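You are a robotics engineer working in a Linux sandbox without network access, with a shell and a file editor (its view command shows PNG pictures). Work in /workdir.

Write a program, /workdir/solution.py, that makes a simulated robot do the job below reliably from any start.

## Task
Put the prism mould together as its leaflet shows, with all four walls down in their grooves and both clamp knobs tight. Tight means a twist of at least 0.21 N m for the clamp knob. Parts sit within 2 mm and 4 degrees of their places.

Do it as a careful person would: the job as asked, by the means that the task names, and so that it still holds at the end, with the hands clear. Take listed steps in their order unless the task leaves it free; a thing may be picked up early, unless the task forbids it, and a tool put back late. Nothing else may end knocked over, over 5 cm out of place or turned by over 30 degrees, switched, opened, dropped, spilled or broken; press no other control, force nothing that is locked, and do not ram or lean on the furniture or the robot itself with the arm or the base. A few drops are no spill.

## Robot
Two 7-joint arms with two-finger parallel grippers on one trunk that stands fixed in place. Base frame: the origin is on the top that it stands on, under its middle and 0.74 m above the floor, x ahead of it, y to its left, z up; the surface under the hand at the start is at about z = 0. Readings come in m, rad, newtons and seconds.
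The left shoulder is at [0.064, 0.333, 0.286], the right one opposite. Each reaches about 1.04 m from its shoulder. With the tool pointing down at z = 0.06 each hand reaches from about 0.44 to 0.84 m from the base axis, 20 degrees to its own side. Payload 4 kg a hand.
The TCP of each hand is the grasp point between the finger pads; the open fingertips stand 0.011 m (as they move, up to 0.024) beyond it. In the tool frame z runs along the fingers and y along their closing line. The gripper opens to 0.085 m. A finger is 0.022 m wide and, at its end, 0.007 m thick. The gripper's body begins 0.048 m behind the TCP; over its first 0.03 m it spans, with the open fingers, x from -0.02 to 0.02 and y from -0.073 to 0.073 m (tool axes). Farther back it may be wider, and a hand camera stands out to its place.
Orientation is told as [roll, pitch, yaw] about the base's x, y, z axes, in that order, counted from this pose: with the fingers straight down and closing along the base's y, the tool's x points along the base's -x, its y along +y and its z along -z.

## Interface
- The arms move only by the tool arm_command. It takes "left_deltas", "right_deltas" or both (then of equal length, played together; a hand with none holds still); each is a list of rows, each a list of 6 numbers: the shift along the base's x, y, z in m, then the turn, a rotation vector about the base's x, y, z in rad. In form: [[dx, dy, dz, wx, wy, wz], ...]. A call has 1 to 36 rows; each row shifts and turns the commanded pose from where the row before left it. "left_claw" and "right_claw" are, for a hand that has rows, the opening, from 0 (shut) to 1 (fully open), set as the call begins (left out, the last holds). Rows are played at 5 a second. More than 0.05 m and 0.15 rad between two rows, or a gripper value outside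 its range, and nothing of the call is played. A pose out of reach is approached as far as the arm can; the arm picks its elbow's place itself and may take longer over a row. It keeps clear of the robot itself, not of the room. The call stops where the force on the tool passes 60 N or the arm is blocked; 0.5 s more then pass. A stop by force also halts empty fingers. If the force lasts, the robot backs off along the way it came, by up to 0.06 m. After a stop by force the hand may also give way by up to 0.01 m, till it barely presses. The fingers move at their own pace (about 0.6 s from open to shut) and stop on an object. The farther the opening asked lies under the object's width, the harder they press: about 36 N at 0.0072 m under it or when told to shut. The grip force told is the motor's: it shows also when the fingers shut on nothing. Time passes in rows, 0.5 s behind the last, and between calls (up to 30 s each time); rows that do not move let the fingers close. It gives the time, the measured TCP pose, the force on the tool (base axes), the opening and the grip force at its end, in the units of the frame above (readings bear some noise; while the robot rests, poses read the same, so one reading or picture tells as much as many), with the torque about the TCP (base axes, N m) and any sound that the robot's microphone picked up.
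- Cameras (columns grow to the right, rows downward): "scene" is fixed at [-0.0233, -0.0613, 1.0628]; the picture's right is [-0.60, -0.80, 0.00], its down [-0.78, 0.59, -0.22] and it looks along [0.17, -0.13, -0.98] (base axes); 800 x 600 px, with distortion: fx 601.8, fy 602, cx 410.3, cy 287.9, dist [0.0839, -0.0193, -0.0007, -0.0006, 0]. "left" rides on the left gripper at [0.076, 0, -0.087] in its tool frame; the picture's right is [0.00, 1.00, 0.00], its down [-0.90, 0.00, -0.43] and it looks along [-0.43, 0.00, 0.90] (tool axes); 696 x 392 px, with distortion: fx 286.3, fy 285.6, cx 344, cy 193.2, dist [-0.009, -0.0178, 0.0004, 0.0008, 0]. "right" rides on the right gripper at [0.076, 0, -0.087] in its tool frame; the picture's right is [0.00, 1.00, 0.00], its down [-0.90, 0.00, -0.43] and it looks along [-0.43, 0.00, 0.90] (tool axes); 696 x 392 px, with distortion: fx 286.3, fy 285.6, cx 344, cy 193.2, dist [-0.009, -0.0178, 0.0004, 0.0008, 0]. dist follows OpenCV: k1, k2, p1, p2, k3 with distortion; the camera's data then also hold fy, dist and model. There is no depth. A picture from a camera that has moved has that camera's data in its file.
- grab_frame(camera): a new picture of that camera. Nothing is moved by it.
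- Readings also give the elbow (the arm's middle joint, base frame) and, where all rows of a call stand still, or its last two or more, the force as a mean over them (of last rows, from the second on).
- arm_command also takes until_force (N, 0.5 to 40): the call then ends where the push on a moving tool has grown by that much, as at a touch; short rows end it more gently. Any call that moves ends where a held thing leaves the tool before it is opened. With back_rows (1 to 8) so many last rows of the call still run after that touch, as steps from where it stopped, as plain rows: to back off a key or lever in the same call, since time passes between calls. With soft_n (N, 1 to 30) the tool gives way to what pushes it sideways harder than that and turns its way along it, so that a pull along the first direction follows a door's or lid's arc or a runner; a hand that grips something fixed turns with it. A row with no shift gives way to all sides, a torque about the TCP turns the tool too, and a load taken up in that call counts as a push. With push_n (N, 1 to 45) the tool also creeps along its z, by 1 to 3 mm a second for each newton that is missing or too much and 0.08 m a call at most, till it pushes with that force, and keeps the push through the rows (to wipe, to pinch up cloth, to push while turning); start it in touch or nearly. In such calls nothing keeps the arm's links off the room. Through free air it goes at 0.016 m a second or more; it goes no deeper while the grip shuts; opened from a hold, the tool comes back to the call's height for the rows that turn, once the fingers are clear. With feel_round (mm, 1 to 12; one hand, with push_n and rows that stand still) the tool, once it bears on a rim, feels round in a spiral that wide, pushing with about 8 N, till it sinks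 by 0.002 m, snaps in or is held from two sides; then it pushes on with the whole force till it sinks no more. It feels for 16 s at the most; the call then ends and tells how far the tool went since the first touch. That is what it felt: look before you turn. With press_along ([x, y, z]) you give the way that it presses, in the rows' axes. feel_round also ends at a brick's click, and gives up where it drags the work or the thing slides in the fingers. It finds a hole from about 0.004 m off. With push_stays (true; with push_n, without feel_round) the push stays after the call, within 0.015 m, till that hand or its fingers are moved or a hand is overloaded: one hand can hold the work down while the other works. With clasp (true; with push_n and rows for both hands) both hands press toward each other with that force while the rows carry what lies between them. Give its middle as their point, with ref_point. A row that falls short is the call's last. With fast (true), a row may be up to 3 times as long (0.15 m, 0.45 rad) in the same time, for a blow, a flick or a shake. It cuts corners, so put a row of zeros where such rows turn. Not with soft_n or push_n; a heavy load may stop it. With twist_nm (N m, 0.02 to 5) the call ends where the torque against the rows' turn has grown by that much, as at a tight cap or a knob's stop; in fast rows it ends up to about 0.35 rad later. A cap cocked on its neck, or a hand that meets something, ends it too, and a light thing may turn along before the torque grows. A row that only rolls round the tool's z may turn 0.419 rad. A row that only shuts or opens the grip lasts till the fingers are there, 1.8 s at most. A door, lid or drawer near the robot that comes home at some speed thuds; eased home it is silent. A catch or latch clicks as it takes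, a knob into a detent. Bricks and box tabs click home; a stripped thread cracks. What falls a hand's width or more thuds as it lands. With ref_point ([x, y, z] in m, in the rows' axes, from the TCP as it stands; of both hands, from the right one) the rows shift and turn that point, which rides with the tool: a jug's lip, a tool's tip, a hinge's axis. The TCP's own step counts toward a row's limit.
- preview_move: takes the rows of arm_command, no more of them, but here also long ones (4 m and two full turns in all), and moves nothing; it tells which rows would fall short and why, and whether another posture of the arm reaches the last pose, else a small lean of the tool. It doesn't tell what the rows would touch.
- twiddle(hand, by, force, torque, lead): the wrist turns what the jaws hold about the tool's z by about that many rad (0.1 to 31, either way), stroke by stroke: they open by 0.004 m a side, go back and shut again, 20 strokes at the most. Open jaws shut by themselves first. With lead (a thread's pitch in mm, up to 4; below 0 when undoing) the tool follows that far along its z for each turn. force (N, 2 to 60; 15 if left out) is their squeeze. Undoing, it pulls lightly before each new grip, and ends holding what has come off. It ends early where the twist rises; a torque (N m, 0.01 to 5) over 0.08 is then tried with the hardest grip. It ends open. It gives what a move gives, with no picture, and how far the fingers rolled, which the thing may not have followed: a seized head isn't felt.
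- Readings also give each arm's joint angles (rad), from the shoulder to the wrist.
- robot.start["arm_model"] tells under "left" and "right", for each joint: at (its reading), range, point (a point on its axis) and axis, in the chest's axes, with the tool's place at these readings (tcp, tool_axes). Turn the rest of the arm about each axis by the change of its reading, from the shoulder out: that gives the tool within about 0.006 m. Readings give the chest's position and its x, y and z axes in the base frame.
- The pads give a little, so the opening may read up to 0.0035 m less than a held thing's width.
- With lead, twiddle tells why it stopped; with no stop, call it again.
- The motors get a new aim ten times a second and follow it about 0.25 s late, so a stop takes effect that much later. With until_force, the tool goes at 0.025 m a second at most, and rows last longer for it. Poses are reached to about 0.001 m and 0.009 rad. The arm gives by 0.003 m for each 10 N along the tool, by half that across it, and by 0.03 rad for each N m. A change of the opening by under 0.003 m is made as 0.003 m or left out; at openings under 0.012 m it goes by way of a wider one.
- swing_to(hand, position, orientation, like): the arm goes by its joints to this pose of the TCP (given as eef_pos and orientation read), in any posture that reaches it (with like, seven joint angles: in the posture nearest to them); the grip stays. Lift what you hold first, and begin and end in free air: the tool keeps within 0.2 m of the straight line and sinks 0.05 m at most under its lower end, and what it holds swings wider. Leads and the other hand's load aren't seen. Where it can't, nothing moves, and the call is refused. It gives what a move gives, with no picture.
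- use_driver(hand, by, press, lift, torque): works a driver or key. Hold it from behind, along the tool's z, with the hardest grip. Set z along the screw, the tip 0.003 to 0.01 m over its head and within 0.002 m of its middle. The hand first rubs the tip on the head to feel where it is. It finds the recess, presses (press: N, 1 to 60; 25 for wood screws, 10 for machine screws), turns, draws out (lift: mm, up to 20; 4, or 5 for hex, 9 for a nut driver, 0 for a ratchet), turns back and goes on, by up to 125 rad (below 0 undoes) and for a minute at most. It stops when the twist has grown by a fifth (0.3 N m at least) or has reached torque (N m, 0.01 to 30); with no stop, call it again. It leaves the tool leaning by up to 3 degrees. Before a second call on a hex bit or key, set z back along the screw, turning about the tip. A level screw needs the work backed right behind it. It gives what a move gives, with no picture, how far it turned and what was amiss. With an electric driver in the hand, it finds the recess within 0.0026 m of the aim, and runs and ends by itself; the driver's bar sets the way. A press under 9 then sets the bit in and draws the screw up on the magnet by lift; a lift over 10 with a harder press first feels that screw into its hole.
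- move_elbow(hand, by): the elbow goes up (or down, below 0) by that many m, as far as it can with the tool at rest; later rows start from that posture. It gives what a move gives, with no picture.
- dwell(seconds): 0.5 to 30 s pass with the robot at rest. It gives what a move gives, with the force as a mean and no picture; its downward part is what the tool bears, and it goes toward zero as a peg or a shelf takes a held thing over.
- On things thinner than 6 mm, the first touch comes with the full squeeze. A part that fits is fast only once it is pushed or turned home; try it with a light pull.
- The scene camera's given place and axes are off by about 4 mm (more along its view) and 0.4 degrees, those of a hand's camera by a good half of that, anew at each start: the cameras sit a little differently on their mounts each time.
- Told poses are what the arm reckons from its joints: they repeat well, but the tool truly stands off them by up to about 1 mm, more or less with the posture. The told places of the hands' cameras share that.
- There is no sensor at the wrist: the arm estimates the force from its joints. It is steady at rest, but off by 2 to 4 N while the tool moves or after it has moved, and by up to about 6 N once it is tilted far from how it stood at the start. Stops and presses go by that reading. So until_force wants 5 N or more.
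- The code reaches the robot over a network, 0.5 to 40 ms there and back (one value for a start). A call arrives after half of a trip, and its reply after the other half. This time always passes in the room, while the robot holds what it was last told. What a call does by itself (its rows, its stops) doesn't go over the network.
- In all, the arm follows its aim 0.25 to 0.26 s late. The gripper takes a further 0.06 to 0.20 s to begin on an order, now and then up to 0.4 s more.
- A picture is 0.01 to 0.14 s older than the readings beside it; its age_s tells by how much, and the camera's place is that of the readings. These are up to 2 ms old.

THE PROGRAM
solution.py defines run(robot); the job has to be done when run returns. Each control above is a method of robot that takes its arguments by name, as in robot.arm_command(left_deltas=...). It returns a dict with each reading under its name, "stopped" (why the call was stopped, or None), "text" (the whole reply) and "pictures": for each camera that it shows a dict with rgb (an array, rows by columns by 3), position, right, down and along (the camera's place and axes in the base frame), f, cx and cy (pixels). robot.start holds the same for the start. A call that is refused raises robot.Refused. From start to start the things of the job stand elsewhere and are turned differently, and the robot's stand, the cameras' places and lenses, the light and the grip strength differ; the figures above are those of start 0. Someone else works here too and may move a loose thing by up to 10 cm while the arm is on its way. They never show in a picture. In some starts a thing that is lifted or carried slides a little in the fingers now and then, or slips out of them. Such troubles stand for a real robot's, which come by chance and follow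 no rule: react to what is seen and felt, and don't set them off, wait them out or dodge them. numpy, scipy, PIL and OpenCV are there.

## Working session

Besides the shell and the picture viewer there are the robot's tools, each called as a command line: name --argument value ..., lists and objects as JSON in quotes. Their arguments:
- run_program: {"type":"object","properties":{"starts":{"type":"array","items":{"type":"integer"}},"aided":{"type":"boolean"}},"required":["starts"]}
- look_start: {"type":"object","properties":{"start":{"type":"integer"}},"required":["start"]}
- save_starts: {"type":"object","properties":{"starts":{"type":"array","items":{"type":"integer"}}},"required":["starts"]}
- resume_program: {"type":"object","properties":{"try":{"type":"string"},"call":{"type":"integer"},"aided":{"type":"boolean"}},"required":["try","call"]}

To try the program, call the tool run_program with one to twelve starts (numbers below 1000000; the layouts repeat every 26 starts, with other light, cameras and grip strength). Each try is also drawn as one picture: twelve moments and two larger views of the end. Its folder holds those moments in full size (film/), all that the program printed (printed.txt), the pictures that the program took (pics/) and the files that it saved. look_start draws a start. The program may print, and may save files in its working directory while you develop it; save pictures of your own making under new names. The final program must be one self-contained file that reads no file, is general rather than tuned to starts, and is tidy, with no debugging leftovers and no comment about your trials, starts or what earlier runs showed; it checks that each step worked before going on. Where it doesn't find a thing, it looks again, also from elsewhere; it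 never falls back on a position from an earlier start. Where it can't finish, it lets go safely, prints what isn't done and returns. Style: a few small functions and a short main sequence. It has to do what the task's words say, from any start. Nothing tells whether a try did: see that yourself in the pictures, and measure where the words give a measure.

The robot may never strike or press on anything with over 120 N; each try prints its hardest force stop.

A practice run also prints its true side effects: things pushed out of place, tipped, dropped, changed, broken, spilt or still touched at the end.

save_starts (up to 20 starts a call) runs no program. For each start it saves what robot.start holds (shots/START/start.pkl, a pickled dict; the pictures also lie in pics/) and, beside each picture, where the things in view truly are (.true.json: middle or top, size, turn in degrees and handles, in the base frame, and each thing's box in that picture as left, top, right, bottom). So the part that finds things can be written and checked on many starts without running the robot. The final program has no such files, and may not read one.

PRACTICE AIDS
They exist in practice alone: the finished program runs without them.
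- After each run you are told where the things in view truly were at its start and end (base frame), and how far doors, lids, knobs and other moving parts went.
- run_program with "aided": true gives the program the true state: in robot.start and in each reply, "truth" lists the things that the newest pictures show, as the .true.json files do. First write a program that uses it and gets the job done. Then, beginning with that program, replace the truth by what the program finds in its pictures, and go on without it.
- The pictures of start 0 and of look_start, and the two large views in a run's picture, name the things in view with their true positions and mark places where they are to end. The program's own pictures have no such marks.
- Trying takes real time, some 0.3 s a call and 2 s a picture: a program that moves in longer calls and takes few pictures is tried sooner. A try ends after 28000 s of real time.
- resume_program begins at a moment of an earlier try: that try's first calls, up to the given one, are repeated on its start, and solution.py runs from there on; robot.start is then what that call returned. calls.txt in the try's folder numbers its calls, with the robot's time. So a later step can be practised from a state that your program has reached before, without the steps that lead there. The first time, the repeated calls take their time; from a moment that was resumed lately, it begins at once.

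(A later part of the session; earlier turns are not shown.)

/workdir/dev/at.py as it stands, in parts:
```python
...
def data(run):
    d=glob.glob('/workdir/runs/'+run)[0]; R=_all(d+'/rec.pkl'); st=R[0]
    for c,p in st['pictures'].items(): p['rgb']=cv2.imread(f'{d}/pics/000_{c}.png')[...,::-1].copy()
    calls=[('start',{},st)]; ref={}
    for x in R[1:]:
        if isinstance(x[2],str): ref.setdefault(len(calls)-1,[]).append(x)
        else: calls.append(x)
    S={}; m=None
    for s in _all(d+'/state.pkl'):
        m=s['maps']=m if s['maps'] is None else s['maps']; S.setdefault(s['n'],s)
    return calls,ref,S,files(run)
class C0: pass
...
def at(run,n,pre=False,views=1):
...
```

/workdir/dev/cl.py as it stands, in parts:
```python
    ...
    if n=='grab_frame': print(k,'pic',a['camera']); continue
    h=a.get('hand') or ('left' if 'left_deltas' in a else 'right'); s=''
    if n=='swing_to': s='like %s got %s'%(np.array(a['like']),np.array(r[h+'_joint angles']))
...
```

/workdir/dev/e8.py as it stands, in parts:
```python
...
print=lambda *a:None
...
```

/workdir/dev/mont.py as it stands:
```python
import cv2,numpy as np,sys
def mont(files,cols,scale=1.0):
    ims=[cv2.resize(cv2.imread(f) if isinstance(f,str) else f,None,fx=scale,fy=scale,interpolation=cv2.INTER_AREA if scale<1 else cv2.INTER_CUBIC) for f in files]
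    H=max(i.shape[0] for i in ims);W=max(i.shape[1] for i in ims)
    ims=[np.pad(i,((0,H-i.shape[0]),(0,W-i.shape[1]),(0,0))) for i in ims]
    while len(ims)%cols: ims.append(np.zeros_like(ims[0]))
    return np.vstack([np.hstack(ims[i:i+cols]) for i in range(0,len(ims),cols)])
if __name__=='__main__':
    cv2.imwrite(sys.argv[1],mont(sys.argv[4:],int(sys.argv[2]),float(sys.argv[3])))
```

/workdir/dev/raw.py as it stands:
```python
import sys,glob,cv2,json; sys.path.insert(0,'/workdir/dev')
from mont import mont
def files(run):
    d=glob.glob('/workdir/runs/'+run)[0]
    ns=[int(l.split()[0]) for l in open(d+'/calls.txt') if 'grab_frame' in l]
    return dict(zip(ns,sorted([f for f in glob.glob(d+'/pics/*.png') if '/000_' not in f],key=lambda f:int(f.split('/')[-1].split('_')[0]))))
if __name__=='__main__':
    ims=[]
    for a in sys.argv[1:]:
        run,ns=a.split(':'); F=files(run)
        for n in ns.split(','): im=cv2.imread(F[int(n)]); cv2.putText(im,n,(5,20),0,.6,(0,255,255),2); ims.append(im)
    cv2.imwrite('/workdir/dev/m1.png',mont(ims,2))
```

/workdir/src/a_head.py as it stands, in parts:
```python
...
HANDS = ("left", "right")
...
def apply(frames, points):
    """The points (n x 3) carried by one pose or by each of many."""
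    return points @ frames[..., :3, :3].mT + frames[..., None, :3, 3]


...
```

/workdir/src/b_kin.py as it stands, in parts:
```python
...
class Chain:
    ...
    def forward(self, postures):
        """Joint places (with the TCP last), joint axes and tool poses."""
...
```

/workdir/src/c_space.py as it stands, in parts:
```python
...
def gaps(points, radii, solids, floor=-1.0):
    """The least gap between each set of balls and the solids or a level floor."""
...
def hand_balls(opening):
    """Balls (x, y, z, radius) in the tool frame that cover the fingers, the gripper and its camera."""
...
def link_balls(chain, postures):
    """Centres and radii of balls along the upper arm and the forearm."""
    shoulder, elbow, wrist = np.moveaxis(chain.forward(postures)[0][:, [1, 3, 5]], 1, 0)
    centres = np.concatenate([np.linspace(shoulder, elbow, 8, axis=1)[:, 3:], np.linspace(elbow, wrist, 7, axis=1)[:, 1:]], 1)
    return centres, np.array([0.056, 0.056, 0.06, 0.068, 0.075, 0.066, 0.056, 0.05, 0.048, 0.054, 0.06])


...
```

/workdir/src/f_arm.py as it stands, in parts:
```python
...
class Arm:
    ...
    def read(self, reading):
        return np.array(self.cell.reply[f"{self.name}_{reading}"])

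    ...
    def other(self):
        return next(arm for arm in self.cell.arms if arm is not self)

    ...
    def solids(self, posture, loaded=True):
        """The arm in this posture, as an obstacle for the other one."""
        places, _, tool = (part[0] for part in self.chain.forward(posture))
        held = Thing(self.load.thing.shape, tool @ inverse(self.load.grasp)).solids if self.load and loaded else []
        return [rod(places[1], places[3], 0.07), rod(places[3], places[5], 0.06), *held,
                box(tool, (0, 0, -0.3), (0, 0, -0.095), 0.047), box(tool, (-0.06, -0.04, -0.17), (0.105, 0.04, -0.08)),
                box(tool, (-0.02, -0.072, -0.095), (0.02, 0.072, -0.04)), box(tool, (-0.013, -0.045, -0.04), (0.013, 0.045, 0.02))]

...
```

run_program --starts '[13,17,22,12,19,1,16,6]' --aided true

```text
start 13: the program ran to its end; ended at 2130 s after 821 calls; force stops 0; side effects: none; picture: runs/035_start13/film.png
truly, at the start (base frame, m): grooved end plate middle [0.261, -0.378, 0.02], turned -158.0 degrees; grooved end plate middle [0.456, -0.212, 0.02], turned -54.0 degrees; mould wall middle [0.157, -0.181, 0.02], turned 138.0 degrees; mould wall middle [-0.104, -0.024, 0.02], turned 129.0 degrees; mould wall middle [0.054, -0.23, 0.02], turned 133.0 degrees; mould wall middle [0.147, 0.285, 0.02], turned 27.0 degrees; clamp knob middle [0.614, -0.348, 0.012], turned -168.0 degrees; clamp knob middle [0.484, -0.304, 0.012], turned -60.0 degrees; knob peg block middle [0.506, -0.357, 0.013], turned -45.0 degrees; prism mould leaflet middle [0.451, 0.138, 0.133], turned -39.0 degrees; prism mould base middle [0.23, -0.081, 0.014], turned -45.0 degrees
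truly, at the end (base frame, m): grooved end plate middle [0.301, -0.152, 0.03], turned -45.0 degrees; grooved end plate middle [0.159, -0.011, 0.03], turned 135.0 degrees; mould wall middle [0.212, -0.099, 0.03], turned -45.0 degrees; mould wall middle [0.248, -0.064, 0.03], turned -45.0 degrees; mould wall middle [0.283, -0.028, 0.03], turned 135.0 degrees; mould wall middle [0.14, 0.299, 0.005], turned 32.0 degrees; clamp knob middle [0.614, -0.348, 0.012], turned -168.0 degrees; clamp knob middle [0.484, -0.304, 0.012], turned -60.0 degrees; mortar prism middle [0.092, 0.544, 0.02], turned -42.0 degrees; mortar prism middle [0.136, 0.501, 0.02], turned -47.0 degrees; mortar prism middle [0.18, 0.457, 0.02], turned -40.0 degrees
wall 4 False t=2120 setbacks=36

start 17: the program ran to its end; ended at 872 s after 408 calls; force stops 0; side effects: none; picture: runs/035_start17/film.png
truly, at the start (base frame, m): grooved end plate middle [0.339, 0.02, 0.02], turned -21.0 degrees; grooved end plate middle [0.545, 0.16, 0.02], turned 95.0 degrees; mould wall middle [0.708, 0.259, 0.02], turned -71.0 degrees; mould wall middle [0.843, 0.107, 0.02], turned 124.0 degrees; mould wall middle [0.635, -0.155, 0.02], turned 18.0 degrees; mould wall middle [0.793, -0.104, 0.02], turned 53.0 degrees; clamp knob middle [0.172, 0.119, 0.012], turned 172.0 degrees; clamp knob middle [0.099, -0.024, 0.012], turned -162.0 degrees; prism mould leaflet middle [0.643, -0.329, 0.133], turned 177.0 degrees; prism mould base middle [0.58, -0.005, 0.014], turned 180.0 degrees; knob peg block middle [0.232, 0.049, 0.013], turned 179.0 degrees
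truly, at the end (base frame, m): grooved end plate middle [0.48, -0.005, 0.03], turned -179.0 degrees; grooved end plate middle [0.68, -0.005, 0.03], turned 0.0 degrees; mould wall middle [0.581, -0.08, 0.03], turned 0.0 degrees; mould wall middle [0.58, -0.03, 0.03], turned -180.0 degrees; mould wall middle [0.581, 0.02, 0.03], turned -180.0 degrees; mould wall middle [0.58, 0.07, 0.03], turned -180.0 degrees; clamp knob middle [0.172, 0.119, 0.012], turned 172.0 degrees; clamp knob middle [0.099, -0.024, 0.012], turned -162.0 degrees
wall 4 True t=864 setbacks=3

start 22: the program ran to its end; ended at 795 s after 362 calls; force stops 0; side effects: none; picture: runs/035_start22/film.png
truly, at the start (base frame, m): grooved end plate middle [0.047, -0.209, 0.02], turned -103.0 degrees; grooved end plate middle [0.224, 0.066, 0.02], turned 169.0 degrees; mould wall middle [0.71, -0.121, 0.02], turned -12.0 degrees; mould wall middle [0.861, -0.126, 0.02], turned 100.0 degrees; mould wall middle [0.72, 0.192, 0.02], turned 116.0 degrees; mould wall middle [0.741, 0.046, 0.02], turned 155.0 degrees; clamp knob middle [0.296, -0.08, 0.012], turned -87.0 degrees; clamp knob middle [0.209, -0.103, 0.012], turned -108.0 degrees; prism mould leaflet middle [0.58, -0.31, 0.133], turned 170.0 degrees; prism mould base middle [0.48, -0.005, 0.014], turned 180.0 degrees; knob peg block middle [0.09, -0.005, 0.013], turned 180.0 degrees
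truly, at the end (base frame, m): grooved end plate middle [0.38, -0.005, 0.03], turned -180.0 degrees; grooved end plate middle [0.58, -0.005, 0.03], turned 0.0 degrees; mould wall middle [0.48, -0.03, 0.03], turned 0.0 degrees; mould wall middle [0.48, 0.07, 0.03], turned 0.0 degrees; mould wall middle [0.48, -0.08, 0.03], turned 0.0 degrees; mould wall middle [0.479, 0.02, 0.03], turned 180.0 degrees; clamp knob middle [0.296, -0.08, 0.012], turned -87.0 degrees; clamp knob middle [0.209, -0.103, 0.012], turned -108.0 degrees
wall 4 True t=787 setbacks=1

start 12: the program ran to its end; ended at 850 s after 372 calls; force stops 0; side effects: none; picture: runs/035_start12/film.png
truly, at the start (base frame, m): grooved end plate middle [0.371, -0.213, 0.02], turned 2.0 degrees; grooved end plate middle [0.21, -0.475, 0.02], turned -76.0 degrees; mould wall middle [0.021, 0.222, 0.02], turned 10.0 degrees; mould wall middle [0.154, 0.417, 0.02], turned -177.0 degrees; mould wall middle [0.395, 0.074, 0.02], turned 83.0 degrees; mould wall middle [0.349, 0.316, 0.02], turned 56.0 degrees; clamp knob middle [0.104, -0.154, 0.012], turned 105.0 degrees; clamp knob middle [0.211, -0.25, 0.012], turned -161.0 degrees; prism mould leaflet middle [0.526, -0.013, 0.133], turned -90.0 degrees; knob peg block middle [0.255, -0.36, 0.013], turned -90.0 degrees; prism mould base middle [0.255, 0.03, 0.014], turned -90.0 degrees; mortar prism middle [0.6, 0.446, 0.02], turned -85.0 degrees
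truly, at the end (base frame, m): grooved end plate middle [0.255, 0.13, 0.03], turned 90.0 degrees; grooved end plate middle [0.255, -0.07, 0.03], turned -90.0 degrees; mould wall middle [0.28, 0.03, 0.03], turned -90.0 degrees; mould wall middle [0.23, 0.031, 0.03], turned 90.0 degrees; mould wall middle [0.18, 0.03, 0.03], turned -90.0 degrees; mould wall middle [0.33, 0.03, 0.03], turned -90.0 degrees; clamp knob middle [0.104, -0.154, 0.012], turned 105.0 degrees; clamp knob middle [0.211, -0.25, 0.012], turned -161.0 degrees
wall 4 True t=841 setbacks=2

start 19: the program ran to its end; ended at 959 s after 432 calls; force stops 0; side effects: none; picture: runs/035_start19/film.png
truly, at the start (base frame, m): grooved end plate middle [0.361, -0.229, 0.02], turned 89.0 degrees; grooved end plate middle [0.267, -0.324, 0.02], turned -87.0 degrees; mould wall middle [0.332, 0.292, 0.02], turned -88.0 degrees; mould wall middle [0.43, 0.032, 0.02], turned -88.0 degrees; mould wall middle [0.122, 0.191, 0.02], turned -22.0 degrees; mould wall middle [0.45, 0.24, 0.02], turned -85.0 degrees; clamp knob middle [0.421, -0.331, 0.012], turned -119.0 degrees; clamp knob middle [0.124, -0.269, 0.012], turned -93.0 degrees; prism mould leaflet middle [0.629, -0.022, 0.133], turned -97.0 degrees; prism mould base middle [0.305, -0.02, 0.014], turned -90.0 degrees; knob peg block middle [0.305, -0.41, 0.013], turned -90.0 degrees; mortar prism middle [0.65, 0.396, 0.02], turned -85.0 degrees; mortar prism middle [0.65, 0.458, 0.02], turned -92.0 degrees
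truly, at the end (base frame, m): grooved end plate middle [0.305, -0.12, 0.03], turned -90.0 degrees; grooved end plate middle [0.305, 0.08, 0.03], turned 90.0 degrees; mould wall middle [0.33, -0.021, 0.03], turned -90.0 degrees; mould wall middle [0.23, -0.02, 0.03], turned -90.0 degrees; mould wall middle [0.28, -0.02, 0.03], turned 90.0 degrees; mould wall middle [0.38, -0.02, 0.03], turned -90.0 degrees; clamp knob middle [0.421, -0.331, 0.012], turned -119.0 degrees; clamp knob middle [0.124, -0.269, 0.012], turned -93.0 degrees
wall 4 True t=951 setbacks=10

start 1: the program ran to its end; ended at 832 s after 372 calls; force stops 0; side effects: none; picture: runs/035_start1/film.png
truly, at the start (base frame, m): grooved end plate middle [0.163, -0.085, 0.02], turned -140.0 degrees; grooved end plate middle [0.146, -0.16, 0.02], turned -137.0 degrees; mould wall middle [0.431, 0.363, 0.02], turned -154.0 degrees; mould wall middle [0.177, 0.381, 0.02], turned 101.0 degrees; mould wall middle [0.444, 0.28, 0.02], turned -125.0 degrees; mould wall middle [0.649, 0.214, 0.02], turned -22.0 degrees; clamp knob middle [0.034, 0.103, 0.012], turned 177.0 degrees; clamp knob middle [0.082, -0.231, 0.012], turned -34.0 degrees; prism mould leaflet middle [0.484, -0.04, 0.133], turned -133.0 degrees; prism mould base middle [0.272, 0.124, 0.014], turned -135.0 degrees
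truly, at the end (base frame, m): grooved end plate middle [0.202, 0.053, 0.03], turned -135.0 degrees; grooved end plate middle [0.343, 0.194, 0.03], turned 44.0 degrees; mould wall middle [0.255, 0.141, 0.03], turned 45.0 degrees; mould wall middle [0.221, 0.177, 0.03], turned 45.0 degrees; mould wall middle [0.325, 0.071, 0.03], turned -135.0 degrees; mould wall middle [0.29, 0.107, 0.03], turned 45.0 degrees; clamp knob middle [0.034, 0.103, 0.012], turned 177.0 degrees; clamp knob middle [0.082, -0.231, 0.012], turned -34.0 degrees
wall 4 True t=825 setbacks=1

start 16: the program ran to its end; ended at 936 s after 422 calls; force stops 0; side effects: none; picture: runs/035_start16/film.png
truly, at the start (base frame, m): grooved end plate middle [0.229, 0.008, 0.02], turned -149.0 degrees; grooved end plate middle [0.177, -0.064, 0.02], turned -129.0 degrees; mould wall middle [0.443, 0.339, 0.02], turned -30.0 degrees; mould wall middle [0.213, 0.409, 0.02], turned 61.0 degrees; mould wall middle [0.443, 0.472, 0.02], turned -76.0 degrees; mould wall middle [0.609, 0.308, 0.02], turned -73.0 degrees; clamp knob middle [0.044, -0.145, 0.012], turned 77.0 degrees; clamp knob middle [0.113, 0.135, 0.012], turned 166.0 degrees; prism mould leaflet middle [0.576, -0.041, 0.133], turned -141.0 degrees; prism mould base middle [0.343, 0.194, 0.014], turned -135.0 degrees; knob peg block middle [0.136, -0.173, 0.013], turned -138.0 degrees
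truly, at the end (base frame, m): grooved end plate middle [0.414, 0.265, 0.03], turned 45.0 degrees; grooved end plate middle [0.273, 0.123, 0.03], turned -135.0 degrees; mould wall middle [0.326, 0.212, 0.03], turned -135.0 degrees; mould wall middle [0.29, 0.246, 0.03], turned 45.0 degrees; mould wall middle [0.396, 0.141, 0.03], turned -135.0 degrees; mould wall middle [0.36, 0.176, 0.03], turned -135.0 degrees; clamp knob middle [0.044, -0.145, 0.012], turned 77.0 degrees; clamp knob middle [0.113, 0.135, 0.012], turned 166.0 degrees
wall 4 True t=929 setbacks=4

start 6: the program ran to its end; ended at 912 s after 461 calls; force stops 0; side effects: none; picture: runs/035_start6/film.png
truly, at the start (base frame, m): grooved end plate middle [0.198, -0.393, 0.02], turned -90.0 degrees; grooved end plate middle [0.236, -0.503, 0.02], turned -72.0 degrees; mould wall middle [0.076, -0.146, 0.02], turned -166.0 degrees; mould wall middle [0.21, 0.028, 0.02], turned -111.0 degrees; mould wall middle [0.31, 0.108, 0.02], turned 84.0 degrees; mould wall middle [0.426, 0.051, 0.02], turned 83.0 degrees; clamp knob middle [0.362, -0.707, 0.012], turned -37.0 degrees; clamp knob middle [0.399, -0.687, 0.012], turned 54.0 degrees; prism mould leaflet middle [0.608, -0.195, 0.133], turned -94.0 degrees; knob peg block middle [0.312, -0.651, 0.013], turned -101.0 degrees; mortar prism middle [0.65, 0.196, 0.02], turned -85.0 degrees; mortar prism middle [0.65, 0.258, 0.02], turned -92.0 degrees; prism mould base middle [0.305, -0.22, 0.014], turned -90.0 degrees
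truly, at the end (base frame, m): grooved end plate middle [0.305, -0.32, 0.03], turned -90.0 degrees; grooved end plate middle [0.305, -0.12, 0.03], turned 90.0 degrees; mould wall middle [0.23, -0.22, 0.03], turned 90.0 degrees; mould wall middle [0.331, -0.219, 0.03], turned -90.0 degrees; mould wall middle [0.281, -0.219, 0.03], turned 90.0 degrees; mould wall middle [0.38, -0.221, 0.03], turned 90.0 degrees; clamp knob middle [0.362, -0.707, 0.012], turned -37.0 degrees; clamp knob middle [0.399, -0.687, 0.012], turned 54.0 degrees; knob peg block middle [0.312, -0.651, 0.013], turned -101.0 degrees
wall 4 True t=904 setbacks=16
```

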